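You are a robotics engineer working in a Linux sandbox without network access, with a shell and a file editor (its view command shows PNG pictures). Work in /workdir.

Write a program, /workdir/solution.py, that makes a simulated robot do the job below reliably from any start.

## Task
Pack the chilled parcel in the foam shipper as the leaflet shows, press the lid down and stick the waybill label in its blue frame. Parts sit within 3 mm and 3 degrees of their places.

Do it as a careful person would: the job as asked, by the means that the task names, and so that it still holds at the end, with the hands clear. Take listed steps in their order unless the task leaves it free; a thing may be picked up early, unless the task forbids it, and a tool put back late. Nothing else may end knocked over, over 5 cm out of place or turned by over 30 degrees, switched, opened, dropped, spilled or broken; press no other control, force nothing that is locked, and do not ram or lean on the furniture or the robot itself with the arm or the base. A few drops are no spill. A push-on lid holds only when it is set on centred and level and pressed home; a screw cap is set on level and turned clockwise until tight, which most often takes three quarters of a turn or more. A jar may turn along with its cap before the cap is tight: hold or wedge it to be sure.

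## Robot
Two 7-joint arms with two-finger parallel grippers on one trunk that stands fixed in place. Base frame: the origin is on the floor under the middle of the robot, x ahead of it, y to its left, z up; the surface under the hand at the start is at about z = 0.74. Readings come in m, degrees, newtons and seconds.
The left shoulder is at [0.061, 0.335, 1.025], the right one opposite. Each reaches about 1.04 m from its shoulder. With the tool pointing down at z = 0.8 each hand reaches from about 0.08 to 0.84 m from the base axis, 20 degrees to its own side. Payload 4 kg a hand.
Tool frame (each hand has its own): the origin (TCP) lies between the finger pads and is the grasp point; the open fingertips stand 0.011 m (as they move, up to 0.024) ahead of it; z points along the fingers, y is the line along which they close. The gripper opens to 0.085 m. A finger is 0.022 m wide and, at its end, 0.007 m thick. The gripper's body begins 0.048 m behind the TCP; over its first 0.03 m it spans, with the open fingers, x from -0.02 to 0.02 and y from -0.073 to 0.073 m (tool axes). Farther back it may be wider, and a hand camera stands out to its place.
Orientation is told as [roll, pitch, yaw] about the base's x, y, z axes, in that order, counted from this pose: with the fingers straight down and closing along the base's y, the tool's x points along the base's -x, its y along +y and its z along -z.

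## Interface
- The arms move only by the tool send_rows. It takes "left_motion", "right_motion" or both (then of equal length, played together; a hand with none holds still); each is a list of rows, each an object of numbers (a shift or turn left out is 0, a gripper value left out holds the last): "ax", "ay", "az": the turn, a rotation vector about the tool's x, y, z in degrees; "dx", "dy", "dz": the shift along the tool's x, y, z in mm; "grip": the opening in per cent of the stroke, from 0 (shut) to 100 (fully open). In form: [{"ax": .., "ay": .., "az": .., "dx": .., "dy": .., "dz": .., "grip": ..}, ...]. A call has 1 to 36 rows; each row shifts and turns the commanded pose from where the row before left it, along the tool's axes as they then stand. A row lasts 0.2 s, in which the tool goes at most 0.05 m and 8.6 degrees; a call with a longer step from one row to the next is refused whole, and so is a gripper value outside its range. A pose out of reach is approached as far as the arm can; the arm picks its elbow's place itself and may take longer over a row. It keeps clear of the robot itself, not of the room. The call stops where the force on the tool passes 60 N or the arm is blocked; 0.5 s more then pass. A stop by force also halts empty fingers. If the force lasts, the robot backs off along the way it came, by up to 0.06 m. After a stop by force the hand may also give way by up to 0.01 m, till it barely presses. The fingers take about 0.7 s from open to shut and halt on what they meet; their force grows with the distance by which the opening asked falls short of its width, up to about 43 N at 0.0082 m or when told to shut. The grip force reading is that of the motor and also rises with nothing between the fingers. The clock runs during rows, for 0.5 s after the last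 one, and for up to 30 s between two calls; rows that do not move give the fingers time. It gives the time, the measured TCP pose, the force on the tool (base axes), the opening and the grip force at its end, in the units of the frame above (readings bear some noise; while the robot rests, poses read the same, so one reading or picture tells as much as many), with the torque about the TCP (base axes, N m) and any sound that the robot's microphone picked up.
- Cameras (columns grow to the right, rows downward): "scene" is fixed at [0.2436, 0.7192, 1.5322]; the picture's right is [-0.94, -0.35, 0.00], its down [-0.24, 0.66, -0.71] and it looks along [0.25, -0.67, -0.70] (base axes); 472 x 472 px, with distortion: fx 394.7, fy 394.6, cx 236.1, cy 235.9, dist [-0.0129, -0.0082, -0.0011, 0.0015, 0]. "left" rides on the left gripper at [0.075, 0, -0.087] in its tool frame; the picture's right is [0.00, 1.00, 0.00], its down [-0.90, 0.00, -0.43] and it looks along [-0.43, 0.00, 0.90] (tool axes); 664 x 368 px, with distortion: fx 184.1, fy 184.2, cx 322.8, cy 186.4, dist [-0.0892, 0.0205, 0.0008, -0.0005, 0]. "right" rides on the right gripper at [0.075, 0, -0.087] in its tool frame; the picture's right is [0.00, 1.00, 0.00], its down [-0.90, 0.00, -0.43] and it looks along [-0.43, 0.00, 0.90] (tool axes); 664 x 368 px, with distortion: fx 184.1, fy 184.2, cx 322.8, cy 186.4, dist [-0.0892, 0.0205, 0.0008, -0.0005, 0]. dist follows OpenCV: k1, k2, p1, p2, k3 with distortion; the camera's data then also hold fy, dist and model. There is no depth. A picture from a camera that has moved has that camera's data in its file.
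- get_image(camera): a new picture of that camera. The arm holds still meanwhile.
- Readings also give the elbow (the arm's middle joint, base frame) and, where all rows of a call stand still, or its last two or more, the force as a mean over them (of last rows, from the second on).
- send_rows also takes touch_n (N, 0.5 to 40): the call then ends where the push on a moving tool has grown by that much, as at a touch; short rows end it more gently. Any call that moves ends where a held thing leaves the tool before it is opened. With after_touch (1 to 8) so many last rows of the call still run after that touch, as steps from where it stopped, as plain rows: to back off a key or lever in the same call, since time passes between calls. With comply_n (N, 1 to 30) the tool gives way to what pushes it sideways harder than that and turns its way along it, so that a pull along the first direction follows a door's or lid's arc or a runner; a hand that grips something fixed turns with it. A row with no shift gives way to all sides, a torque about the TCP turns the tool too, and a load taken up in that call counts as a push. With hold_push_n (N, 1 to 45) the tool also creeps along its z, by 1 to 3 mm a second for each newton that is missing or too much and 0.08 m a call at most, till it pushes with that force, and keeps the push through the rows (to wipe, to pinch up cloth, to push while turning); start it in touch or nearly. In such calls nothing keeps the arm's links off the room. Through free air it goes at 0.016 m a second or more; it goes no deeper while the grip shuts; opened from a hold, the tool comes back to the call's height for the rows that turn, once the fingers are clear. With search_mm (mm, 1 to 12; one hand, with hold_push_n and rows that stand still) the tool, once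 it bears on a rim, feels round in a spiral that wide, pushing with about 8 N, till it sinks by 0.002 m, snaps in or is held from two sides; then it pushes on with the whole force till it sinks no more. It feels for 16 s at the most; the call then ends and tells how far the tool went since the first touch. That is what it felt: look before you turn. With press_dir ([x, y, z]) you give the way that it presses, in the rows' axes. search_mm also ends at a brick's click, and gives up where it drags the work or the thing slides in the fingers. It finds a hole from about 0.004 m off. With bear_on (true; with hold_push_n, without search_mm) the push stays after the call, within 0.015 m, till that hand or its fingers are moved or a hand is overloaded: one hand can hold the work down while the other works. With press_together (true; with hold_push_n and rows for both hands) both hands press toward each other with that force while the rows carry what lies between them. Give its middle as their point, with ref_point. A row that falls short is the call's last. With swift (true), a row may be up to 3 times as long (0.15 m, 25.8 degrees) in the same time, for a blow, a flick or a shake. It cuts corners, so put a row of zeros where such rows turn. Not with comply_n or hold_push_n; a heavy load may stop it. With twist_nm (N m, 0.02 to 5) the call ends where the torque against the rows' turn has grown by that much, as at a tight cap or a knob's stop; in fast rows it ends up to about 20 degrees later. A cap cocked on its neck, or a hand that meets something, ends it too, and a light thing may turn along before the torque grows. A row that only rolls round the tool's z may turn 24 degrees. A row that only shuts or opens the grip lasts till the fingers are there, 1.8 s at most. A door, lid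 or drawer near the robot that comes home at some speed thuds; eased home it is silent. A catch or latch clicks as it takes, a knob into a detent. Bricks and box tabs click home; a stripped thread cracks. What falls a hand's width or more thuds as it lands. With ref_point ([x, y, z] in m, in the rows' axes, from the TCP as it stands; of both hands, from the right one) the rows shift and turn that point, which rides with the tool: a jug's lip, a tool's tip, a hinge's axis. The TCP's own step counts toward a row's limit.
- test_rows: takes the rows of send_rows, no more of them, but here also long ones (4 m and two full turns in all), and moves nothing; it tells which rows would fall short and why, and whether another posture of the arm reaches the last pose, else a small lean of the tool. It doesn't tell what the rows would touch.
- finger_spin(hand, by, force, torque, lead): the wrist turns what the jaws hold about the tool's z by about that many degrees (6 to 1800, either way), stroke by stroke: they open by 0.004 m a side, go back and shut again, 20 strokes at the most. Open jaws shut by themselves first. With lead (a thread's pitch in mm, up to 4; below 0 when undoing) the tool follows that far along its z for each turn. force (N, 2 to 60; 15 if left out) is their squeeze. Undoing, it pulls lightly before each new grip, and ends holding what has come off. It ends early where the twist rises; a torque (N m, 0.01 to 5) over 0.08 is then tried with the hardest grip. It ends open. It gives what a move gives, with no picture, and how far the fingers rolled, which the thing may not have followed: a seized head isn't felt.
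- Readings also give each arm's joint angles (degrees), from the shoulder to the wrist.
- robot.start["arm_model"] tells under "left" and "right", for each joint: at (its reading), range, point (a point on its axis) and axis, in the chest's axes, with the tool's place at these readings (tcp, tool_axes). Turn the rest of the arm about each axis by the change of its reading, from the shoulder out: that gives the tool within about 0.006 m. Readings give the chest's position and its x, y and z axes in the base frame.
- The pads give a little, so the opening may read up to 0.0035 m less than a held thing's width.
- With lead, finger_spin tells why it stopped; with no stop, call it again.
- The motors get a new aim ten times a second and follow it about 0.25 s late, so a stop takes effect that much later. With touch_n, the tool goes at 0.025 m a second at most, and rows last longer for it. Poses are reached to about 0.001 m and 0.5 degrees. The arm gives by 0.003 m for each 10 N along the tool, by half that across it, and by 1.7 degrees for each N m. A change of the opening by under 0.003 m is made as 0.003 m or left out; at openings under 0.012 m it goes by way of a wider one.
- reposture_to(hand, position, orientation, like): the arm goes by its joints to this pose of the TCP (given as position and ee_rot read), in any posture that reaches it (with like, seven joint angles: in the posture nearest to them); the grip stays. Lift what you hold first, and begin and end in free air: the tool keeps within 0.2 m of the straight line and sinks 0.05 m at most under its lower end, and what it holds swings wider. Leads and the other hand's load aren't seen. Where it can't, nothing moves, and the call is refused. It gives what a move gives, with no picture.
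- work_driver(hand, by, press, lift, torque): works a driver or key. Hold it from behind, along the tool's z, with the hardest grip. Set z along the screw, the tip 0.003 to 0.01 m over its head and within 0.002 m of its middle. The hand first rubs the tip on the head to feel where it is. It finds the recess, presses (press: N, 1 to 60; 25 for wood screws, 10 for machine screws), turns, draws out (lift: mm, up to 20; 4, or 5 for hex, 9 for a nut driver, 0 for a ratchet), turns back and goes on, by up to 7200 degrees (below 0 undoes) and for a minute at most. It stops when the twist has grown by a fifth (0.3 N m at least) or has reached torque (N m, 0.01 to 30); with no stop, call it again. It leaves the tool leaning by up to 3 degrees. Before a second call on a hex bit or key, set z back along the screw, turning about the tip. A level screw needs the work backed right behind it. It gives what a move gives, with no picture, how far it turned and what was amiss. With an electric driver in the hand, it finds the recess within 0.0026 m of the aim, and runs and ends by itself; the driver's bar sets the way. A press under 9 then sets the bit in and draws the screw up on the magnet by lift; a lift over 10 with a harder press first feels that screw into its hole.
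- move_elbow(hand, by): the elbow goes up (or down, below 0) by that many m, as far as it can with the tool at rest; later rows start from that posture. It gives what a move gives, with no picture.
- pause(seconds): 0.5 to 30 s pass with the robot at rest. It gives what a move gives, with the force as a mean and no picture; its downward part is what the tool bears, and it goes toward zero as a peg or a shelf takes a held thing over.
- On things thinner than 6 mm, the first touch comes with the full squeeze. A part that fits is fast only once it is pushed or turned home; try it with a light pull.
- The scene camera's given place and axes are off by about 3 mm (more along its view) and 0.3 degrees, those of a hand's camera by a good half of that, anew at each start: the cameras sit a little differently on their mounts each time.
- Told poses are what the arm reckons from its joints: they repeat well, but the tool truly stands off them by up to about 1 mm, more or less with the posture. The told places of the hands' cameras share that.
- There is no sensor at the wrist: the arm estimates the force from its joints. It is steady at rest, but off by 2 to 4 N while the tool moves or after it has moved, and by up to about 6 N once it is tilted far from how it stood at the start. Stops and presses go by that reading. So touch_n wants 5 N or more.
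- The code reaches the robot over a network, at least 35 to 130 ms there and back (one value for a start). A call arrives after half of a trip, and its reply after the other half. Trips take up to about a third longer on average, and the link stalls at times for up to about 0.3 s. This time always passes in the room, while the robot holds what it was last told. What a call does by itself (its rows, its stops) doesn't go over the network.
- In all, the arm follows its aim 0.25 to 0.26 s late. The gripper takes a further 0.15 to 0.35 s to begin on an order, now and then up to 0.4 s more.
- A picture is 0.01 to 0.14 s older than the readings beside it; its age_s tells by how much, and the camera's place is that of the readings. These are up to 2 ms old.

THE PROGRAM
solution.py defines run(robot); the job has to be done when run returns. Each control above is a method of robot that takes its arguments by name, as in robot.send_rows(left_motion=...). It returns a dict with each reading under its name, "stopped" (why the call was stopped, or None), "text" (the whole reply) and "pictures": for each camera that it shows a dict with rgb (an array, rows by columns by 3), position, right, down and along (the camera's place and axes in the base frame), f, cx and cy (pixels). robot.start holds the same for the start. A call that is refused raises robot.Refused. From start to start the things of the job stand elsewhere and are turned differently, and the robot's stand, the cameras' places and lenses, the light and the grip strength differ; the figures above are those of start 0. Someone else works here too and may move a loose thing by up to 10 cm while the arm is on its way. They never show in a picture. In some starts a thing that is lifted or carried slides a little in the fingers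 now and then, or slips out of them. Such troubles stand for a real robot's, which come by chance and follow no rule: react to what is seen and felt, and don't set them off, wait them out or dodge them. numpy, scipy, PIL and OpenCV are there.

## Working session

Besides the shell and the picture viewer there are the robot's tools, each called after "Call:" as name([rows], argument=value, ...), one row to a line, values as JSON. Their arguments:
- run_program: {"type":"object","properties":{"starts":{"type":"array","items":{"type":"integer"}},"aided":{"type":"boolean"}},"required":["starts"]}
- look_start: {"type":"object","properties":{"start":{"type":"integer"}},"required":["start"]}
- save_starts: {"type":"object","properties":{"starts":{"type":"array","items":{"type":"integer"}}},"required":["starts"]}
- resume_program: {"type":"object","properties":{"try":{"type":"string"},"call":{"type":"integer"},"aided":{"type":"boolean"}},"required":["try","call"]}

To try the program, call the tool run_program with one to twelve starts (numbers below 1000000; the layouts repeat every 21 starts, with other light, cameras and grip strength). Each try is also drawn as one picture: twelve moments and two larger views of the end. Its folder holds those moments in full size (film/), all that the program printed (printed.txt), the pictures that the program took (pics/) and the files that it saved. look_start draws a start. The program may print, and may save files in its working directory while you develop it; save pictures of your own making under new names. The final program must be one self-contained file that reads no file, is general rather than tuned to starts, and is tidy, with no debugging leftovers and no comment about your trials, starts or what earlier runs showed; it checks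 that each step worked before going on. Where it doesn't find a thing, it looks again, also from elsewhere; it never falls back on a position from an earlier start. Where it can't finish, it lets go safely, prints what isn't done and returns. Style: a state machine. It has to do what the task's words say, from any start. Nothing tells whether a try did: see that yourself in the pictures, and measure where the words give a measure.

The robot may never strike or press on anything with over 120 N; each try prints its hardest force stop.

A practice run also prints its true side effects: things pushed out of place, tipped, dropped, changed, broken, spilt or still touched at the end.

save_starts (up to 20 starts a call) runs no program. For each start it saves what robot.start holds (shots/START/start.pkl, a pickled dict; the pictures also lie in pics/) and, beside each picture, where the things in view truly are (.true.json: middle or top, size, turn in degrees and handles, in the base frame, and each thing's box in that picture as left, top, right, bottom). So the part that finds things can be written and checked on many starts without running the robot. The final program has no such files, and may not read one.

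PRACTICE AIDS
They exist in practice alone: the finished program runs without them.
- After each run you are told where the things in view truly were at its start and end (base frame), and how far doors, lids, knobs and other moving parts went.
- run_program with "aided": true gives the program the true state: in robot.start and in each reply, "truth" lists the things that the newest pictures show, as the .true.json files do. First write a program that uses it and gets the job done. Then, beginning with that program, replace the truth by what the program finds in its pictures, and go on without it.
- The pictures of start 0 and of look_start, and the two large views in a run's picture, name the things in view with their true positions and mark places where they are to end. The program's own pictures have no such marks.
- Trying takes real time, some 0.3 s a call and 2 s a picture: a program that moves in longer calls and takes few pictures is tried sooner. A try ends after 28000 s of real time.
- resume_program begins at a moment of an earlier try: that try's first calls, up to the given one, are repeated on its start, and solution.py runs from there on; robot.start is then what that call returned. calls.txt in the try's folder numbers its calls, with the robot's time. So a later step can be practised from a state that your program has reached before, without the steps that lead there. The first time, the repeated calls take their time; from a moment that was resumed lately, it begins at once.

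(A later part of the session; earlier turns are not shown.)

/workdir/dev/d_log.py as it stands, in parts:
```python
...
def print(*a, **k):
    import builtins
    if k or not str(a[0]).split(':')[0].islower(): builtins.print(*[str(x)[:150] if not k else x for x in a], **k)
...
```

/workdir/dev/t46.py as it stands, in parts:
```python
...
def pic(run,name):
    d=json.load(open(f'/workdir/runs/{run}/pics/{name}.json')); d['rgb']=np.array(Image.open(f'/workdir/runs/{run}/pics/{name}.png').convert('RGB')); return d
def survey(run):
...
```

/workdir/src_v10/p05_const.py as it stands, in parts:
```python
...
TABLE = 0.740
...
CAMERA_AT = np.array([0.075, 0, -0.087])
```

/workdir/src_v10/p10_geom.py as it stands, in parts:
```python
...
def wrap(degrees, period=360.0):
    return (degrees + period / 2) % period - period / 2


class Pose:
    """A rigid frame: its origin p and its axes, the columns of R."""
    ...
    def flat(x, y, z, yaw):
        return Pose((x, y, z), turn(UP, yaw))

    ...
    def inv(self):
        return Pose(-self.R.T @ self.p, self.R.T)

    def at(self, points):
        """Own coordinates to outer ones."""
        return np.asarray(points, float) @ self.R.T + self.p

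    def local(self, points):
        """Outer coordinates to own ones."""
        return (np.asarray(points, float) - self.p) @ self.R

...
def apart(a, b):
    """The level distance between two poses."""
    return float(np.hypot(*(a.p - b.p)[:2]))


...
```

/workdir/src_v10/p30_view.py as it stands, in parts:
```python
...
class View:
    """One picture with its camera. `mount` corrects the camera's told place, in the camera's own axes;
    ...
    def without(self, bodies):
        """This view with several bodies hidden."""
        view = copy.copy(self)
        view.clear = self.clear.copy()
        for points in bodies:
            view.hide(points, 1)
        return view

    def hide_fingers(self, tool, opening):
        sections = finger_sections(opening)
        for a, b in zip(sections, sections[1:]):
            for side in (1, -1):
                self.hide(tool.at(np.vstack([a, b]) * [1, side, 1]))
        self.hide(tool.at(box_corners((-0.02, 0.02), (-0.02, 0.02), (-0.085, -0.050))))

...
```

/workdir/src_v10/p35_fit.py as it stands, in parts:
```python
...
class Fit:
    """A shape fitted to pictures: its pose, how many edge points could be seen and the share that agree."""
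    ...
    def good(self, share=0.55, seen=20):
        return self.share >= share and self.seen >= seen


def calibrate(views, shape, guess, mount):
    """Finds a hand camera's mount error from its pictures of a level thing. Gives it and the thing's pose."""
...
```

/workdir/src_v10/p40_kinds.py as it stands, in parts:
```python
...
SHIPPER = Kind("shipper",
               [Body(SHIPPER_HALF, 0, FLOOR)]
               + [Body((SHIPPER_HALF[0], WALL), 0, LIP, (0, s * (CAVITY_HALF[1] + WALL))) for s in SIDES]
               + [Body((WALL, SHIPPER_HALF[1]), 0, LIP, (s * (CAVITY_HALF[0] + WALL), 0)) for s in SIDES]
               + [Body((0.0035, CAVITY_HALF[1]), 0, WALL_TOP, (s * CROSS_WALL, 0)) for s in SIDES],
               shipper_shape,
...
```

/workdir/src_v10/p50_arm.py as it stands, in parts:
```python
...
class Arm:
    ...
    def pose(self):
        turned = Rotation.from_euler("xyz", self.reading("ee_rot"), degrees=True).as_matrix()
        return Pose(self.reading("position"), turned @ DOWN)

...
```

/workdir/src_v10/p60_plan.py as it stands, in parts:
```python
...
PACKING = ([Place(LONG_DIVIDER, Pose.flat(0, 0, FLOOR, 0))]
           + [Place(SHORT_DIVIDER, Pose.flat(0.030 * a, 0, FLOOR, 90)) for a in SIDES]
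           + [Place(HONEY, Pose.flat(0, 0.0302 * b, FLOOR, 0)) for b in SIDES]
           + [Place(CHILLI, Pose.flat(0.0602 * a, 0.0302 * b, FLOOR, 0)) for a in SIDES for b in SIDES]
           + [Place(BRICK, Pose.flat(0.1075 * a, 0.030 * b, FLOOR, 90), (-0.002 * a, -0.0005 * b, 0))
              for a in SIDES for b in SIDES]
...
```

Call:
run_program(starts=[141,142,143,145,146,147,149,151,152,153,154,171], aided=false)

```text
start 141: the program ran to its end; ended at 601 s after 398 calls; force stops 0; side effects: none; picture: runs/109_start141/film.png
truly, at the start (base frame, m): foam shipper middle [0.585, 0.022, 0.771], turned -88.0 degrees; long divider middle [0.763, 0.03, 0.767], turned -90.0 degrees; short divider middle [0.725, 0.03, 0.767], turned -90.0 degrees; short divider middle [0.687, 0.03, 0.767], turned -90.0 degrees; chilli sauce bottle middle [0.49, -0.202, 0.779], turned 11.0 degrees; honey bottle middle [0.604, -0.249, 0.779], turned 67.0 degrees; chilli sauce bottle middle [0.721, -0.134, 0.779], turned 110.0 degrees; chilli sauce bottle middle [0.659, -0.364, 0.779], turned -160.0 degrees; honey bottle middle [0.39, -0.375, 0.779], turned -58.0 degrees; chilli sauce bottle middle [0.411, -0.047, 0.779], turned -165.0 degrees; ice brick middle [0.364, 0.378, 0.774], turned 128.0 degrees; ice brick middle [0.685, 0.423, 0.774], turned 123.0 degrees; ice brick middle [0.341, 0.248, 0.774], turned 114.0 degrees; ice brick middle [0.605, 0.408, 0.774], turned 10.0 degrees; foam lid middle [0.617, 0.276, 0.777], turned -2.0 degrees; waybill label middle [0.778, -0.258, 0.815], turned -98.0 degrees
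truly, at the end (base frame, m): foam shipper middle [0.589, 0.023, 0.771], turned -88.0 degrees; foam lid middle [0.589, 0.023, 0.831], turned -88.0 degrees; waybill label middle [0.589, 0.023, 0.85], turned 2.0 degrees; platen roller middle [0.495, -0.52, 0.755], turned -90.0 degrees; print head middle [0.555, -0.5, 0.765], turned -90.0 degrees; roll cover middle [0.66, -0.495, 0.785], turned -90.0 degrees; post cap middle [0.355, 0.639, 0.747], turned -90.0 degrees; shelf divider middle [0.59, 0.642, 0.768], turned -90.0 degrees; printer body middle [0.605, -0.723, 0.775], turned -90.0 degrees
The parcel is packed, shut and labelled.

start 142: the program ran to its end; ended at 597 s after 389 calls; force stops 0; side effects: none; picture: runs/109_start142/film.png
truly, at the start (base frame, m): foam shipper middle [0.578, -0.131, 0.771], turned -91.0 degrees; long divider middle [0.763, -0.12, 0.767], turned -90.0 degrees; short divider middle [0.725, -0.12, 0.767], turned -90.0 degrees; short divider middle [0.687, -0.12, 0.767], turned -90.0 degrees; chilli sauce bottle middle [0.402, -0.106, 0.779], turned -34.0 degrees; honey bottle middle [0.396, -0.235, 0.779], turned 81.0 degrees; chilli sauce bottle middle [0.601, -0.393, 0.779], turned 74.0 degrees; chilli sauce bottle middle [0.493, -0.413, 0.779], turned 28.0 degrees; honey bottle middle [0.401, -0.422, 0.779], turned 109.0 degrees; chilli sauce bottle middle [0.445, -0.327, 0.779], turned -91.0 degrees; ice brick middle [0.531, 0.281, 0.774], turned 69.0 degrees; ice brick middle [0.727, 0.296, 0.774], turned -129.0 degrees; ice brick middle [0.445, 0.291, 0.774], turned -108.0 degrees; ice brick middle [0.418, 0.036, 0.774], turned 68.0 degrees; foam lid middle [0.621, 0.142, 0.777], turned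 7.0 degrees; waybill label middle [0.729, -0.404, 0.815], turned -93.0 degrees
truly, at the end (base frame, m): foam shipper middle [0.582, -0.129, 0.771], turned -91.0 degrees; foam lid middle [0.583, -0.129, 0.831], turned -91.0 degrees; waybill label middle [0.583, -0.129, 0.85], turned -1.0 degrees; code plate middle [0.475, 0.52, 0.763], turned -90.0 degrees; post cap middle [0.355, 0.489, 0.747], turned -90.0 degrees; post cap middle [0.355, 0.545, 0.747], turned -90.0 degrees; shelf divider middle [0.59, 0.492, 0.768], turned -90.0 degrees; shelf divider middle [0.59, 0.532, 0.768], turned -90.0 degrees; code plate middle [0.475, 0.624, 0.763], turned -90.0 degrees; post cap middle [0.355, 0.601, 0.747], turned -90.0 degrees; shelf divider middle [0.59, 0.572, 0.768], turned -90.0 degrees; shelf divider middle [0.59, 0.612, 0.768], turned -90.0 degrees; print head middle [0.555, -0.65, 0.765], turned -90.0 degrees; platen roller middle [0.495, -0.67, 0.755], turned -90.0 degrees; shelf divider middle [0.59, 0.652, 0.768], turned -90.0 degrees; roll cover middle [0.66, -0.645, 0.785], turned -90.0 degrees
The parcel is packed, shut and labelled.

start 143: the program ran to its end; ended at 600 s after 396 calls; force stops 0; side effects: none; picture: runs/109_start143/film.png
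truly, at the start (base frame, m): foam shipper middle [0.56, 0.039, 0.771], turned -90.0 degrees; long divider middle [0.763, 0.03, 0.767], turned -90.0 degrees; short divider middle [0.725, 0.03, 0.767], turned -90.0 degrees; short divider middle [0.687, 0.03, 0.767], turned -90.0 degrees; chilli sauce bottle middle [0.821, -0.355, 0.779], turned -18.0 degrees; honey bottle middle [0.491, -0.213, 0.779], turned -82.0 degrees; chilli sauce bottle middle [0.41, -0.132, 0.779], turned -147.0 degrees; chilli sauce bottle middle [0.366, -0.328, 0.779], turned -45.0 degrees; honey bottle middle [0.584, -0.179, 0.779], turned 76.0 degrees; chilli sauce bottle middle [0.602, -0.364, 0.779], turned 113.0 degrees; ice brick middle [0.371, 0.121, 0.774], turned 21.0 degrees; ice brick middle [0.617, 0.398, 0.774], turned 116.0 degrees; ice brick middle [0.82, 0.329, 0.774], turned 35.0 degrees; ice brick middle [0.428, 0.414, 0.774], turned 18.0 degrees; foam lid middle [0.62, 0.278, 0.777], turned 0.0 degrees; waybill label middle [0.736, -0.245, 0.815], turned -88.0 degrees
truly, at the end (base frame, m): foam shipper middle [0.565, 0.041, 0.771], turned -90.0 degrees; foam lid middle [0.565, 0.041, 0.831], turned -90.0 degrees; waybill label middle [0.566, 0.04, 0.85], turned 0.0 degrees; platen roller middle [0.495, -0.52, 0.755], turned -90.0 degrees; print head middle [0.555, -0.5, 0.765], turned -90.0 degrees; roll cover middle [0.66, -0.495, 0.785], turned -90.0 degrees; post cap middle [0.355, 0.639, 0.747], turned -90.0 degrees; code plate middle [0.475, 0.67, 0.763], turned -90.0 degrees; shelf divider middle [0.59, 0.642, 0.768], turned -90.0 degrees; post cap middle [0.355, 0.695, 0.747], turned -90.0 degrees; shelf divider middle [0.59, 0.682, 0.768], turned -90.0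 degrees; shelf divider middle [0.59, 0.722, 0.768], turned -90.0 degrees; post cap middle [0.355, 0.751, 0.747], turned -90.0 degrees; code plate middle [0.475, 0.774, 0.763], turned -90.0 degrees; printer body middle [0.605, -0.723, 0.775], turned -90.0 degrees; shelf divider middle [0.59, 0.762, 0.768], turned -90.0 degrees
The parcel is packed, shut and labelled.

start 145: the program ran to its end; ended at 612 s after 385 calls; force stops 0; side effects: none; picture: runs/109_start145/film.png
truly, at the start (base frame, m): foam shipper middle [0.629, -0.02, 0.771], turned -89.0 degrees; long divider middle [0.813, -0.02, 0.767], turned -90.0 degrees; short divider middle [0.775, -0.02, 0.767], turned -90.0 degrees; short divider middle [0.737, -0.02, 0.767], turned -90.0 degrees; chilli sauce bottle middle [0.763, -0.212, 0.779], turned 133.0 degrees; honey bottle middle [0.611, -0.223, 0.779], turned -120.0 degrees; chilli sauce bottle middle [0.417, -0.145, 0.779], turned -76.0 degrees; chilli sauce bottle middle [0.476, -0.371, 0.779], turned -131.0 degrees; honey bottle middle [0.463, -0.289, 0.779], turned 86.0 degrees; chilli sauce bottle middle [0.45, 0.007, 0.779], turned 18.0 degrees; ice brick middle [0.519, 0.365, 0.774], turned 78.0 degrees; ice brick middle [0.357, 0.192, 0.774], turned 25.0 degrees; ice brick middle [0.682, 0.386, 0.774], turned 50.0 degrees; ice brick middle [0.765, 0.355, 0.774], turned -3.0 degrees; foam lid middle [0.667, 0.226, 0.777], turned 2.0 degrees; waybill label middle [0.729, -0.34, 0.815], turned -109.0 degrees
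truly, at the end (base frame, m): foam shipper middle [0.631, -0.019, 0.771], turned -89.0 degrees; foam lid middle [0.632, -0.019, 0.831], turned -89.0 degrees; waybill label middle [0.632, -0.02, 0.85], turned 1.0 degrees; post cap middle [0.405, 0.589, 0.747], turned -90.0 degrees; platen roller middle [0.544, -0.57, 0.755], turned -90.0 degrees; code plate middle [0.525, 0.62, 0.763], turned -90.0 degrees; print head middle [0.605, -0.55, 0.765], turned -90.0 degrees; post cap middle [0.405, 0.645, 0.747], turned -90.0 degrees; shelf divider middle [0.64, 0.592, 0.768], turned -90.0 degrees; post cap middle [0.405, 0.701, 0.747], turned -90.0 degrees; shelf divider middle [0.64, 0.632, 0.768], turned -90.0 degrees; roll cover middle [0.71, -0.545, 0.785], turned -90.0 degrees; code plate middle [0.525, 0.724, 0.763], turned -90.0 degrees; shelf divider middle [0.64, 0.672, 0.768], turned -90.0 degrees; label feeder middle [0.746, -0.346, 0.777], turned -109.0 degrees; shelf divider middle [0.64, 0.712, 0.768], turned -90.0 degrees
The parcel is packed, shut and labelled.

start 146: the program ran to its end; ended at 832 s after 590 calls; force stops 0; side effects: none; picture: runs/109_start146/film.png
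truly, at the start (base frame, m): foam shipper middle [0.618, -0.038, 0.771], turned -98.0 degrees; long divider middle [0.813, -0.02, 0.767], turned -90.0 degrees; short divider middle [0.775, -0.02, 0.767], turned -90.0 degrees; short divider middle [0.737, -0.02, 0.767], turned -90.0 degrees; chilli sauce bottle middle [0.472, -0.069, 0.779], turned -14.0 degrees; honey bottle middle [0.591, -0.236, 0.779], turned -107.0 degrees; chilli sauce bottle middle [0.361, -0.22, 0.779], turned -90.0 degrees; chilli sauce bottle middle [0.626, -0.334, 0.779], turned 99.0 degrees; honey bottle middle [0.743, -0.421, 0.779], turned -20.0 degrees; chilli sauce bottle middle [0.327, -0.307, 0.779], turned 42.0 degrees; ice brick middle [0.409, 0.101, 0.774], turned 161.0 degrees; ice brick middle [0.544, 0.4, 0.774], turned 91.0 degrees; ice brick middle [0.75, 0.368, 0.774], turned 73.0 degrees; ice brick middle [0.644, 0.376, 0.774], turned -3.0 degrees; foam lid middle [0.634, 0.233, 0.777], turned -3.0 degrees; waybill label middle [0.774, -0.287, 0.815], turned -91.0 degrees
truly, at the end (base frame, m): foam shipper middle [0.622, -0.034, 0.771], turned -98.0 degrees; foam lid middle [0.623, -0.034, 0.831], turned -98.0 degrees; waybill label middle [0.622, -0.034, 0.85], turned -8.0 degrees; platen roller middle [0.545, -0.57, 0.755], turned -90.0 degrees; code plate middle [0.525, 0.62, 0.763], turned -90.0 degrees; print head middle [0.605, -0.55, 0.765], turned -90.0 degrees; shelf divider middle [0.64, 0.592, 0.768], turned -90.0 degrees; shelf divider middle [0.64, 0.632, 0.768], turned -90.0 degrees; roll cover middle [0.71, -0.545, 0.785], turned -90.0 degrees; shelf divider middle [0.64, 0.672, 0.768], turned -90.0 degrees
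carry: the right arm was stopped on its way
insert: the short divider met something above its place
insert: the short divider met something above its place
insert: the short divider met something above its place
insert: the short divider met something above its place
insert: the short divider met something above its place
insert: the short divider met something above its place
insert: the short divider met something above its place
carry: the honey bottle has slipped out
carry: the right arm was stopped on its way
carry: the right arm was stopped on its way
carry: the right arm was stopped on its way
The parcel is packed, shut and labelled.

start 147: the program ran to its end; ended at 637 s after 419 calls; force stops 0; side effects: none; picture: runs/109_start147/film.png
truly, at the start (base frame, m): foam shipper middle [0.571, -0.093, 0.771], turned -91.0 degrees; long divider middle [0.763, -0.07, 0.767], turned -90.0 degrees; short divider middle [0.725, -0.07, 0.767], turned -90.0 degrees; short divider middle [0.687, -0.07, 0.767], turned -90.0 degrees; chilli sauce bottle middle [0.387, -0.196, 0.779], turned 24.0 degrees; honey bottle middle [0.439, -0.112, 0.779], turned 86.0 degrees; chilli sauce bottle middle [0.592, -0.333, 0.779], turned -156.0 degrees; chilli sauce bottle middle [0.525, -0.457, 0.779], turned -10.0 degrees; honey bottle middle [0.638, -0.454, 0.779], turned 58.0 degrees; chilli sauce bottle middle [0.37, -0.359, 0.779], turned 145.0 degrees; ice brick middle [0.799, 0.25, 0.774], turned 16.0 degrees; ice brick middle [0.568, 0.326, 0.774], turned -56.0 degrees; ice brick middle [0.422, 0.388, 0.774], turned -174.0 degrees; ice brick middle [0.88, 0.264, 0.774], turned 146.0 degrees; foam lid middle [0.575, 0.169, 0.777], turned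 -1.0 degrees; waybill label middle [0.731, -0.323, 0.815], turned -104.0 degrees
truly, at the end (base frame, m): foam shipper middle [0.574, -0.091, 0.771], turned -91.0 degrees; foam lid middle [0.575, -0.09, 0.831], turned -91.0 degrees; waybill label middle [0.575, -0.09, 0.85], turned -1.0 degrees; code plate middle [0.475, 0.57, 0.763], turned -90.0 degrees; post cap middle [0.355, 0.539, 0.747], turned -90.0 degrees; post cap middle [0.355, 0.595, 0.747], turned -90.0 degrees; shelf divider middle [0.59, 0.542, 0.768], turned -90.0 degrees; print head middle [0.555, -0.6, 0.765], turned -90.0 degrees; platen roller middle [0.495, -0.62, 0.755], turned -90.0 degrees; shelf divider middle [0.59, 0.582, 0.768], turned -90.0 degrees; post cap middle [0.355, 0.651, 0.747], turned -90.0 degrees; code plate middle [0.475, 0.674, 0.763], turned -90.0 degrees; shelf divider middle [0.59, 0.622, 0.768], turned -90.0 degrees; roll cover middle [0.66, -0.595, 0.785], turned -90.0 degrees; shelf divider middle [0.59, 0.662, 0.768], turned -90.0 degrees; shelf divider middle [0.59, 0.702, 0.768], turned -90.0 degrees
approach: the chilli sauce bottle isn't where it was
The parcel is packed, shut and labelled.

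start 149: the program ran to its end; ended at 579 s after 393 calls; force stops 0; side effects: none; picture: runs/109_start149/film.png
truly, at the start (base frame, m): foam shipper middle [0.561, 0.026, 0.771], turned -87.0 degrees; long divider middle [0.763, 0.03, 0.767], turned -90.0 degrees; short divider middle [0.725, 0.03, 0.767], turned -90.0 degrees; short divider middle [0.687, 0.03, 0.767], turned -90.0 degrees; chilli sauce bottle middle [0.422, 0.011, 0.779], turned -167.0 degrees; honey bottle middle [0.737, -0.107, 0.779], turned 84.0 degrees; chilli sauce bottle middle [0.339, -0.149, 0.779], turned -109.0 degrees; chilli sauce bottle middle [0.596, -0.299, 0.779], turned 48.0 degrees; honey bottle middle [0.382, -0.304, 0.779], turned 31.0 degrees; chilli sauce bottle middle [0.56, -0.178, 0.779], turned 51.0 degrees; ice brick middle [0.282, 0.392, 0.774], turned 115.0 degrees; ice brick middle [0.372, 0.167, 0.774], turned -54.0 degrees; ice brick middle [0.62, 0.412, 0.774], turned -106.0 degrees; ice brick middle [0.832, 0.372, 0.774], turned 43.0 degrees; foam lid middle [0.639, 0.281, 0.777], turned 0.0 degrees; waybill label middle [0.739, -0.23, 0.815], turned -89.0 degrees
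truly, at the end (base frame, m): foam shipper middle [0.564, 0.028, 0.771], turned -87.0 degrees; foam lid middle [0.564, 0.029, 0.831], turned -87.0 degrees; waybill label middle [0.564, 0.028, 0.85], turned 3.0 degrees; platen roller middle [0.495, -0.52, 0.755], turned -90.0 degrees; print head middle [0.555, -0.5, 0.765], turned -90.0 degrees; roll cover middle [0.66, -0.495, 0.785], turned -90.0 degrees; post cap middle [0.355, 0.639, 0.747], turned -90.0 degrees; shelf divider middle [0.59, 0.642, 0.768], turned -90.0 degrees; shelf divider middle [0.59, 0.682, 0.768], turned -90.0 degrees; printer body middle [0.605, -0.723, 0.775], turned -90.0 degrees
The parcel is packed, shut and labelled.

start 151: the program ran to its end; ended at 653 s after 447 calls; force stops 0; side effects: none; picture: runs/109_start151/film.png
truly, at the start (base frame, m): foam shipper middle [0.556, 0.034, 0.771], turned -90.0 degrees; long divider middle [0.763, 0.03, 0.767], turned -90.0 degrees; short divider middle [0.725, 0.03, 0.767], turned -90.0 degrees; short divider middle [0.687, 0.03, 0.767], turned -90.0 degrees; chilli sauce bottle middle [0.476, -0.171, 0.779], turned 139.0 degrees; honey bottle middle [0.595, -0.167, 0.779], turned -62.0 degrees; chilli sauce bottle middle [0.764, -0.368, 0.779], turned 108.0 degrees; chilli sauce bottle middle [0.347, -0.011, 0.779], turned 45.0 degrees; honey bottle middle [0.388, -0.228, 0.779], turned 58.0 degrees; chilli sauce bottle middle [0.668, -0.373, 0.779], turned 86.0 degrees; ice brick middle [0.417, 0.197, 0.774], turned 110.0 degrees; ice brick middle [0.564, 0.443, 0.774], turned -126.0 degrees; ice brick middle [0.451, 0.461, 0.774], turned 117.0 degrees; ice brick middle [0.699, 0.431, 0.774], turned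 29.0 degrees; foam lid middle [0.633, 0.271, 0.777], turned -1.0 degrees; waybill label middle [0.737, -0.217, 0.815], turned -88.0 degrees
truly, at the end (base frame, m): foam shipper middle [0.559, 0.034, 0.771], turned -90.0 degrees; foam lid middle [0.559, 0.034, 0.831], turned -90.0 degrees; waybill label middle [0.559, 0.034, 0.85], turned 0.0 degrees; platen roller middle [0.495, -0.52, 0.755], turned -90.0 degrees; print head middle [0.555, -0.5, 0.765], turned -90.0 degrees; roll cover middle [0.66, -0.495, 0.785], turned -90.0 degrees; post cap middle [0.355, 0.639, 0.747], turned -90.0 degrees; code plate middle [0.475, 0.67, 0.763], turned -90.0 degrees; shelf divider middle [0.59, 0.642, 0.768], turned -90.0 degrees; post cap middle [0.355, 0.695, 0.747], turned -90.0 degrees; shelf divider middle [0.59, 0.682, 0.768], turned -90.0 degrees; shelf divider middle [0.59, 0.722, 0.768], turned -90.0 degrees; code plate middle [0.475, 0.774, 0.763], turned -90.0 degrees; printer body middle [0.605, -0.723, 0.775], turned -90.0 degrees; shelf divider middle [0.59, 0.762, 0.768], turned -90.0 degrees
carry: the left arm was stopped on its way
The parcel is packed, shut and labelled.

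start 152: the program ran to its end; ended at 642 s after 431 calls; force stops 0; side effects: none; picture: runs/109_start152/film.png
truly, at the start (base frame, m): foam shipper middle [0.539, -0.027, 0.771], turned -95.0 degrees; long divider middle [0.763, -0.02, 0.767], turned -90.0 degrees; short divider middle [0.725, -0.02, 0.767], turned -90.0 degrees; short divider middle [0.687, -0.02, 0.767], turned -90.0 degrees; chilli sauce bottle middle [0.53, -0.254, 0.779], turned -171.0 degrees; honey bottle middle [0.381, -0.045, 0.779], turned 51.0 degrees; chilli sauce bottle middle [0.696, -0.179, 0.779], turned 72.0 degrees; chilli sauce bottle middle [0.419, -0.22, 0.779], turned 85.0 degrees; honey bottle middle [0.475, -0.345, 0.779], turned -64.0 degrees; chilli sauce bottle middle [0.572, -0.337, 0.779], turned 145.0 degrees; ice brick middle [0.566, 0.359, 0.774], turned -4.0 degrees; ice brick middle [0.518, 0.388, 0.774], turned 166.0 degrees; ice brick middle [0.797, 0.378, 0.774], turned -60.0 degrees; ice brick middle [0.663, 0.412, 0.774], turned -3.0 degrees; foam lid middle [0.594, 0.226, 0.777], turned 2.0 degrees; waybill label middle [0.711, -0.316, 0.815], turned -105.0 degrees
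truly, at the end (base frame, m): foam shipper middle [0.542, -0.025, 0.771], turned -95.0 degrees; foam lid middle [0.543, -0.025, 0.831], turned -95.0 degrees; waybill label middle [0.543, -0.025, 0.85], turned -5.0 degrees; platen roller middle [0.495, -0.57, 0.755], turned -90.0 degrees; print head middle [0.555, -0.55, 0.765], turned -90.0 degrees; post cap middle [0.355, 0.589, 0.747], turned -90.0 degrees; shelf divider middle [0.59, 0.592, 0.768], turned -90.0 degrees; roll cover middle [0.66, -0.545, 0.785], turned -90.0 degrees; label feeder middle [0.728, -0.32, 0.777], turned -105.0 degrees
carry: the right arm was stopped on its way
The parcel is packed, shut and labelled.

start 153: the program ran to its end; ended at 599 s after 388 calls; force stops 0; side effects: none; picture: runs/109_start153/film.png
truly, at the start (base frame, m): foam shipper middle [0.619, -0.153, 0.771], turned -87.0 degrees; long divider middle [0.813, -0.12, 0.767], turned -90.0 degrees; short divider middle [0.775, -0.12, 0.767], turned -90.0 degrees; short divider middle [0.737, -0.12, 0.767], turned -90.0 degrees; chilli sauce bottle middle [0.399, -0.287, 0.779], turned 169.0 degrees; honey bottle middle [0.464, -0.171, 0.779], turned -19.0 degrees; chilli sauce bottle middle [0.658, -0.412, 0.779], turned 99.0 degrees; chilli sauce bottle middle [0.543, -0.43, 0.779], turned -73.0 degrees; honey bottle middle [0.828, -0.491, 0.779], turned -152.0 degrees; chilli sauce bottle middle [0.361, -0.427, 0.779], turned -17.0 degrees; ice brick middle [0.866, 0.241, 0.774], turned -117.0 degrees; ice brick middle [0.67, 0.292, 0.774], turned -37.0 degrees; ice brick middle [0.742, 0.261, 0.774], turned -73.0 degrees; ice brick middle [0.472, 0.24, 0.774], turned 10.0 degrees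; foam lid middle [0.675, 0.131, 0.777], turned 0.0 degrees; waybill label middle [0.778, -0.365, 0.815], turned -84.0 degrees
truly, at the end (base frame, m): foam shipper middle [0.625, -0.151, 0.771], turned -87.0 degrees; foam lid middle [0.625, -0.151, 0.831], turned -87.0 degrees; waybill label middle [0.626, -0.151, 0.85], turned 3.0 degrees; post cap middle [0.405, 0.489, 0.747], turned -90.0 degrees; code plate middle [0.525, 0.52, 0.763], turned -90.0 degrees; post cap middle [0.405, 0.545, 0.747], turned -90.0 degrees; post cap middle [0.405, 0.601, 0.747], turned -90.0 degrees; code plate middle [0.525, 0.624, 0.763], turned -90.0 degrees; shelf divider middle [0.64, 0.492, 0.768], turned -90.0 degrees; shelf divider middle [0.64, 0.532, 0.768], turned -90.0 degrees; shelf divider middle [0.64, 0.572, 0.768], turned -90.0 degrees; platen roller middle [0.545, -0.67, 0.755], turned -90.0 degrees; print head middle [0.605, -0.65, 0.765], turned -90.0 degrees; shelf divider middle [0.64, 0.612, 0.768], turned -90.0 degrees; shelf divider middle [0.64, 0.652, 0.768], turned -90.0 degrees; roll cover middle [0.71, -0.645, 0.785], turned -90.0 degrees
The parcel is packed, shut and labelled.

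start 154: the program ran to its end; ended at 595 s after 384 calls; force stops 0; side effects: none; picture: runs/109_start154/film.png
truly, at the start (base frame, m): foam shipper middle [0.536, -0.128, 0.771], turned -89.0 degrees; long divider middle [0.763, -0.12, 0.767], turned -90.0 degrees; short divider middle [0.725, -0.12, 0.767], turned -90.0 degrees; short divider middle [0.687, -0.12, 0.767], turned -90.0 degrees; chilli sauce bottle middle [0.388, 0.008, 0.779], turned 46.0 degrees; honey bottle middle [0.343, -0.44, 0.779], turned -149.0 degrees; chilli sauce bottle middle [0.482, -0.318, 0.779], turned -102.0 degrees; chilli sauce bottle middle [0.647, -0.418, 0.779], turned -79.0 degrees; honey bottle middle [0.368, -0.267, 0.779], turned 52.0 degrees; chilli sauce bottle middle [0.542, -0.509, 0.779], turned -150.0 degrees; ice brick middle [0.797, 0.209, 0.774], turned -171.0 degrees; ice brick middle [0.439, 0.265, 0.774], turned -72.0 degrees; ice brick middle [0.735, 0.259, 0.774], turned -137.0 degrees; ice brick middle [0.58, 0.32, 0.774], turned 55.0 degrees; foam lid middle [0.606, 0.12, 0.777], turned 5.0 degrees; waybill label middle [0.782, -0.389, 0.815], turned -88.0 degrees
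truly, at the end (base frame, m): foam shipper middle [0.539, -0.125, 0.771], turned -89.0 degrees; foam lid middle [0.54, -0.125, 0.831], turned -89.0 degrees; waybill label middle [0.541, -0.126, 0.85], turned 1.0 degrees; code plate middle [0.475, 0.52, 0.763], turned -90.0 degrees; post cap middle [0.355, 0.489, 0.747], turned -90.0 degrees; post cap middle [0.355, 0.545, 0.747], turned -90.0 degrees; shelf divider middle [0.59, 0.492, 0.768], turned -90.0 degrees; shelf divider middle [0.59, 0.532, 0.768], turned -90.0 degrees; code plate middle [0.475, 0.624, 0.763], turned -90.0 degrees; post cap middle [0.355, 0.601, 0.747], turned -90.0 degrees; shelf divider middle [0.59, 0.572, 0.768], turned -90.0 degrees; shelf divider middle [0.59, 0.612, 0.768], turned -90.0 degrees; print head middle [0.555, -0.65, 0.765], turned -90.0 degrees; platen roller middle [0.495, -0.67, 0.755], turned -90.0 degrees; shelf divider middle [0.59, 0.652, 0.768], turned -90.0 degrees; roll cover middle [0.66, -0.645, 0.785], turned -90.0 degrees
The parcel is packed, shut and labelled.

start 171: the program ran to its end; ended at 631 s after 413 calls; force stops 0; side effects: none; picture: runs/109_start171/film.png
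truly, at the start (base frame, m): foam shipper middle [0.484, 0.077, 0.771], turned 4.0 degrees; long divider middle [0.763, 0.03, 0.767], turned -90.0 degrees; short divider middle [0.725, 0.03, 0.767], turned -90.0 degrees; short divider middle [0.687, 0.03, 0.767], turned -90.0 degrees; chilli sauce bottle middle [0.618, -0.098, 0.779], turned -72.0 degrees; honey bottle middle [0.698, -0.354, 0.779], turned -131.0 degrees; chilli sauce bottle middle [0.566, -0.194, 0.779], turned -36.0 degrees; chilli sauce bottle middle [0.453, -0.356, 0.779], turned 163.0 degrees; honey bottle middle [0.716, -0.128, 0.779], turned 111.0 degrees; chilli sauce bottle middle [0.425, -0.178, 0.779], turned 45.0 degrees; ice brick middle [0.335, 0.349, 0.774], turned 142.0 degrees; ice brick middle [0.623, 0.437, 0.774], turned -33.0 degrees; ice brick middle [0.378, 0.236, 0.774], turned 121.0 degrees; ice brick middle [0.857, 0.391, 0.774], turned -126.0 degrees; foam lid middle [0.588, 0.27, 0.777], turned -2.0 degrees; waybill label middle [0.718, -0.24, 0.815], turned -90.0 degrees
truly, at the end (base frame, m): foam shipper middle [0.487, 0.079, 0.771], turned 4.0 degrees; foam lid middle [0.487, 0.079, 0.831], turned 4.0 degrees; waybill label middle [0.487, 0.079, 0.85], turned -86.0 degrees; platen roller middle [0.495, -0.52, 0.755], turned -90.0 degrees; print head middle [0.555, -0.5, 0.765], turned -90.0 degrees; roll cover middle [0.66, -0.495, 0.785], turned -90.0 degrees; post cap middle [0.355, 0.639, 0.747], turned -90.0 degrees; shelf divider middle [0.59, 0.642, 0.768], turned -90.0 degrees; shelf divider middle [0.59, 0.682, 0.768], turned -90.0 degrees; printer body middle [0.605, -0.723, 0.775], turned -90.0 degrees
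carry: the right arm was stopped on its way
insert: the chilli sauce bottle doesn't go in
The parcel is packed, shut and labelled.
```

```bash
cd /workdir; cmp solution.py sol_v10.py && echo same; cat dev/t57.py; cat dev/off.py | head -20; ls runs | grep ^109; ls runs/109_start146/pics | grep png | tr '\n' ' '
```

```text
same
# t57.py RUNPREFIX start:x,y,yaw ... : last view of the open, packed shipper and last view of the lid
from t46 import *
pre=sys.argv[1]; A=[];B=[]
def crop(v,pose,z,size=(400,270)):
    xs=np.linspace(-0.16,0.16,size[0]); ys=np.linspace(0.108,-0.108,size[1])
    P=pose.at(np.stack(np.meshgrid(xs,ys,[z]),-1)[:,:,0]); uv=v.project(P).astype(np.float32)
    return cv2.remap(np.clip(v.rgb,0,255).astype(np.uint8),uv[...,0],uv[...,1],cv2.INTER_CUBIC)
for a in sys.argv[2:]:
    s,p=a.split(':'); x,y,yaw=map(float,p.split(',')); run=f'{pre}_start{s}'; pose=Pose.flat(x,y,TABLE,yaw)
    names=[os.path.basename(f)[:-5] for f in sorted(glob.glob(f'/workdir/runs/{run}/pics/*.json')) if '000_' not in f]
    best=None
    for n in names:
        v=View(pic(run,n))
        if apart(v.camera,pose)>0.2 or not v.sees(pose.at(slab(SHIPPER_HALF,0.06,0.06))).all(): continue
        im=crop(v,pose,0.075).astype(int); blue=(im[...,2]-im[...,0]>45)
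        q=[blue[r,c].mean() for r in (slice(60,130),slice(140,210)) for c in (slice(30,100),slice(300,370))]
        red=((im[...,0]-im[...,1])>45)[60:210,80:320].mean()
        if min(q)>0.08 and red>0.03 and (best is None or int(n[:3])-int(best[0][:3])>0 and min(q)>best[2]-0.1 and apart(v.camera,pose)<best[3]+0.02): best=(n,v,min(q),apart(v.camera,pose))
    for L,(n,v),z in ((A,best[:2] if best else (names[0],View(pic(run,names[0]))),0.075),(B,(names[-1],View(pic(run,names[-1]))),LEDGE+LID_TOP)):
        im=np.ascontiguousarray(crop(v,pose,z)[...,::-1]); cv2.putText(im,f'{s} {n}',(3,14),0,0.5,(0,255,255)); L.append(im)
for L,name in ((A,'open'),(B,'shut')):
    while len(L)%4: L.append(0*L[0])
    cv2.imwrite(f'/workdir/v/{name}.png',np.vstack([np.hstack(L[i:i+4]) for i in range(0,len(L),4)]))
import glob,pickle,time,sys,os,json
_src=''.join(open(f).read() for f in sorted(glob.glob('/workdir/src/p*.py')))
open('/tmp/lib_all.py','w').write(_src)
sys.path.insert(0,'/tmp')
from lib_all import *
np.set_printoptions(precision=4,suppress=True,linewidth=160)
DOWN=np.diag([-1.0,1.0,-1.0])
def tool(rd,h): return Pose(rd[h+'_position'],Rotation.from_euler('xyz',rd[h+'_ee_rot'],degrees=True).as_matrix()@DOWN)
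def mkview(l,mount=None,gain=1.0):
    v=View(l[2],mount,gain)
    if l[1]!='scene': v.hide_fingers(tool(l[3],l[1]),l[3][l[1]+'_gripper_width'])
    return v
def gain_of(ls):
    c=np.vstack([mkview(l).table_colours() for l in ls])
    return TABLE_COLOUR/np.median(c,0)
def tpose(t):
    yaw=t['yaw']+(90 if t['name'] in('ice brick','waybill label') else 0)
    return Pose.flat(t['centre'][0],t['centre'][1],t['foot_top_z'][0],yaw)
def start_truth(s):
    out=[]
109_start141
109_start142
109_start143
109_start145
109_start146
109_start147
109_start149
109_start151
109_start152
109_start153
109_start154
109_start171
000_left.png 000_right.png 000_scene.png 006_right.png 010_right.png 013_right.png 017_right.png 020_right.png 024_right.png 030_left.png 033_left.png 037_left.png 040_left.png 044_left.png 047_left.png 054_right.png 062_right.png 071_right.png 075_right.png 084_right.png 091_right.png 095_right.png 109_right.png 112_right.png 116_right.png 119_right.png 122_right.png 125_right.png 139_left.png 144_right.png 153_left.png 159_right.png 166_right.png 172_right.png 181_left.png 187_right.png 193_right.png 200_right.png 210_left.png 224_right.png 235_right.png 243_right.png 246_right.png 257_right.png 260_right.png 263_right.png 266_right.png 274_right.png 280_right.png 284_right.png 291_right.png 298_right.png 301_right.png 308_right.png 315_right.png 318_right.png 325_right.png 332_right.png 335_right.png 348_right.png 351_right.png 354_right.png 357_right.png 369_right.png 372_right.png 375_right.png 378_right.png 390_right.png 394_right.png 397_right.png 400_right.png 407_right.png 415_right.png 418_right.png 426_right.png 434_right.png 437_right.png 444_right.png 452_right.png 457_left.png 465_left.png 473_left.png 477_left.png 484_left.png 493_left.png 497_left.png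 504_left.png 512_left.png 516_left.png 524_left.png 533_left.png 550_right.png 553_right.png 561_right.png 565_left.png 569_left.png 571_left.png 573_left.png 575_left.png 637_right.png 640_right.png 
```

```bash
cd /workdir/dev; cat > t95.py <<'E'
# t95.py RUNPREFIX start:x,y,yaw ... : offsets of the packed parts, measured in the last views of the open shipper
from t46 import *
pre = sys.argv[1]
for a in sys.argv[2:]:
    s, p = a.split(':'); x, y, yaw = map(float, p.split(',')); run = f'{pre}_start{s}'; pose = Pose.flat(x, y, TABLE, yaw)
    names = [os.path.basename(f)[:-5] for f in sorted(glob.glob(f'/workdir/runs/{run}/pics/*.json')) if '000_' not in f]
    views, gains = survey(run); mounts = {}
    for h, vs in (('right', views[:6]), ('left', views[6:])):
        mounts[h], _ = calibrate(vs, SHIPPER.shape, pose, Pose())
    got = []
    for n in names[::-1]:
        h = n[4:]; v = View(pic(run, n), mounts[h], gains[h])
        if apart(v.camera, pose) > 0.22: continue
        tool_ = v.told @ Pose(R=np.column_stack([(0,1,0),(-0.9,0,-0.43),(-0.43,0,0.9)]) / np.array([1,.9974,.9974]), p=CAMERA_AT).inv()
        v.hide_fingers(tool_, 0.085)
        contents = [(pose @ pl.pose).at(pl.kind.corners) for pl in PACKING[:-1]]
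        f = Fit(SHIPPER.shape, pose, [v.without(contents)], reaches=(7, 4, 2, 2))
        if not f.good(0.75, 60): continue
        fits = [Fit(pl.kind.top_shape, f.pose @ pl.pose, [v], reaches=(5, 3, 2)) for pl in PACKING[:-1]]
        if sum(g.good(0.5) for g in fits[3:9]) < 2: continue
        got.append((n, f.pose, fits))
        if len(got) == 8: break
    out = []
    for i, pl in enumerate(PACKING[:-1]):
        n, sh, fits = max(got, key=lambda g: g[2][i].share * g[2][i].good(0, 12)); g = fits[i]; home = sh @ pl.pose
        d = home.local(g.pose.p)[:2] * 1000
        out.append((np.hypot(*d), abs(wrap(g.pose.yaw - home.yaw, 180)) if pl.kind.period else 0, g.share))
    o = np.array(out)
    print(s, got[0][0], got[-1][0], 'mm', o[:, 0].round(1).tolist(), 'max yaw %.1f' % o[:, 1].max(), 'least share %.2f (part %d)' % (o[:, 2].min(), o[:, 2].argmin()), flush=True)
E
A="141:0.585,0.022,-88 142:0.578,-0.131,-91 143:0.56,0.039,-90 145:0.629,-0.02,-89 146:0.619,-0.037,-98 147:0.571,-0.093,-91"
B="149:0.561,0.026,-87 151:0.556,0.034,-90 152:0.539,-0.027,-95 153:0.619,-0.153,-87 154:0.536,-0.128,-89 171:0.484,0.077,4"
python3 t95.py 109 $A > /tmp/a.txt 2>&1 & sleep 2; python3 t95.py 109 $B > /tmp/b.txt 2>&1; wait; cat /tmp/a.txt /tmp/b.txt; python3 t95.py 099 150:0.484,0.077,4; python3 t57.py 109 $A $B
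```

```text
141 311_left 229_right mm [1.1, 0.5, 1.0, 0.9, 0.4, 0.5, 0.9, 1.6, 0.5, 0.3, 1.4, 0.8, 1.4] max yaw 0.5 least share 0.62 (part 1)
142 304_left 239_right mm [1.5, 1.1, 1.2, 1.2, 0.9, 0.4, 0.5, 1.3, 1.0, 0.8, 0.8, 0.8, 0.7] max yaw 0.6 least share 0.59 (part 2)
143 310_left 243_right mm [0.3, 0.8, 0.6, 0.4, 0.5, 0.8, 0.9, 0.9, 0.3, 1.2, 1.6, 1.1, 0.6] max yaw 0.6 least share 0.61 (part 1)
145 301_left 225_right mm [1.3, 0.9, 1.1, 0.6, 0.6, 1.0, 1.2, 0.9, 0.9, 1.1, 1.4, 1.0, 0.5] max yaw 0.8 least share 0.51 (part 2)
146 512_left 434_right mm [1.5, 0.6, 1.7, 1.2, 0.9, 0.3, 1.4, 1.4, 0.8, 0.7, 0.4, 1.1, 1.0] max yaw 1.1 least share 0.58 (part 2)
147 338_left 256_left mm [0.8, 0.7, 0.9, 0.6, 0.7, 3.1, 1.1, 0.6, 0.6, 0.5, 0.6, 0.7, 0.1] max yaw 0.6 least share 0.59 (part 1)
149 305_left 240_right mm [0.3, 1.7, 1.0, 0.9, 0.4, 0.9, 1.0, 0.5, 1.0, 0.7, 0.3, 1.0, 0.3] max yaw 0.4 least share 0.53 (part 1)
151 363_left 247_left mm [0.9, 0.6, 1.0, 1.6, 1.1, 1.9, 0.7, 2.0, 2.6, 0.9, 0.1, 1.5, 1.5] max yaw 0.8 least share 0.53 (part 1)
152 347_left 268_right mm [0.1, 0.4, 0.6, 1.1, 0.6, 0.2, 1.3, 0.4, 0.1, 0.9, 0.6, 0.6, 1.4] max yaw 0.5 least share 0.56 (part 2)
153 305_left 221_right mm [0.0, 0.1, 0.8, 1.1, 1.1, 1.1, 1.5, 1.5, 0.8, 1.0, 1.2, 1.0, 0.4] max yaw 0.5 least share 0.67 (part 2)
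154 301_left 205_right mm [1.4, 2.1, 1.3, 0.7, 0.3, 0.3, 0.1, 1.0, 0.5, 1.0, 1.3, 0.7, 1.1] max yaw 0.6 least share 0.44 (part 2)
171 331_left 272_left mm [3.2, 0.9, 1.3, 2.3, 1.4, 0.4, 1.5, 0.5, 0.7, 0.3, 2.4, 1.7, 0.5] max yaw 0.9 least share 0.62 (part 1)
150 339_left 276_left mm [1.2, 0.4, 1.4, 0.7, 8.7, 1.5, 1.4, 0.3, 2.6, 0.2, 1.9, 1.0, 0.5] max yaw 7.0 least share 0.39 (part 2)
```

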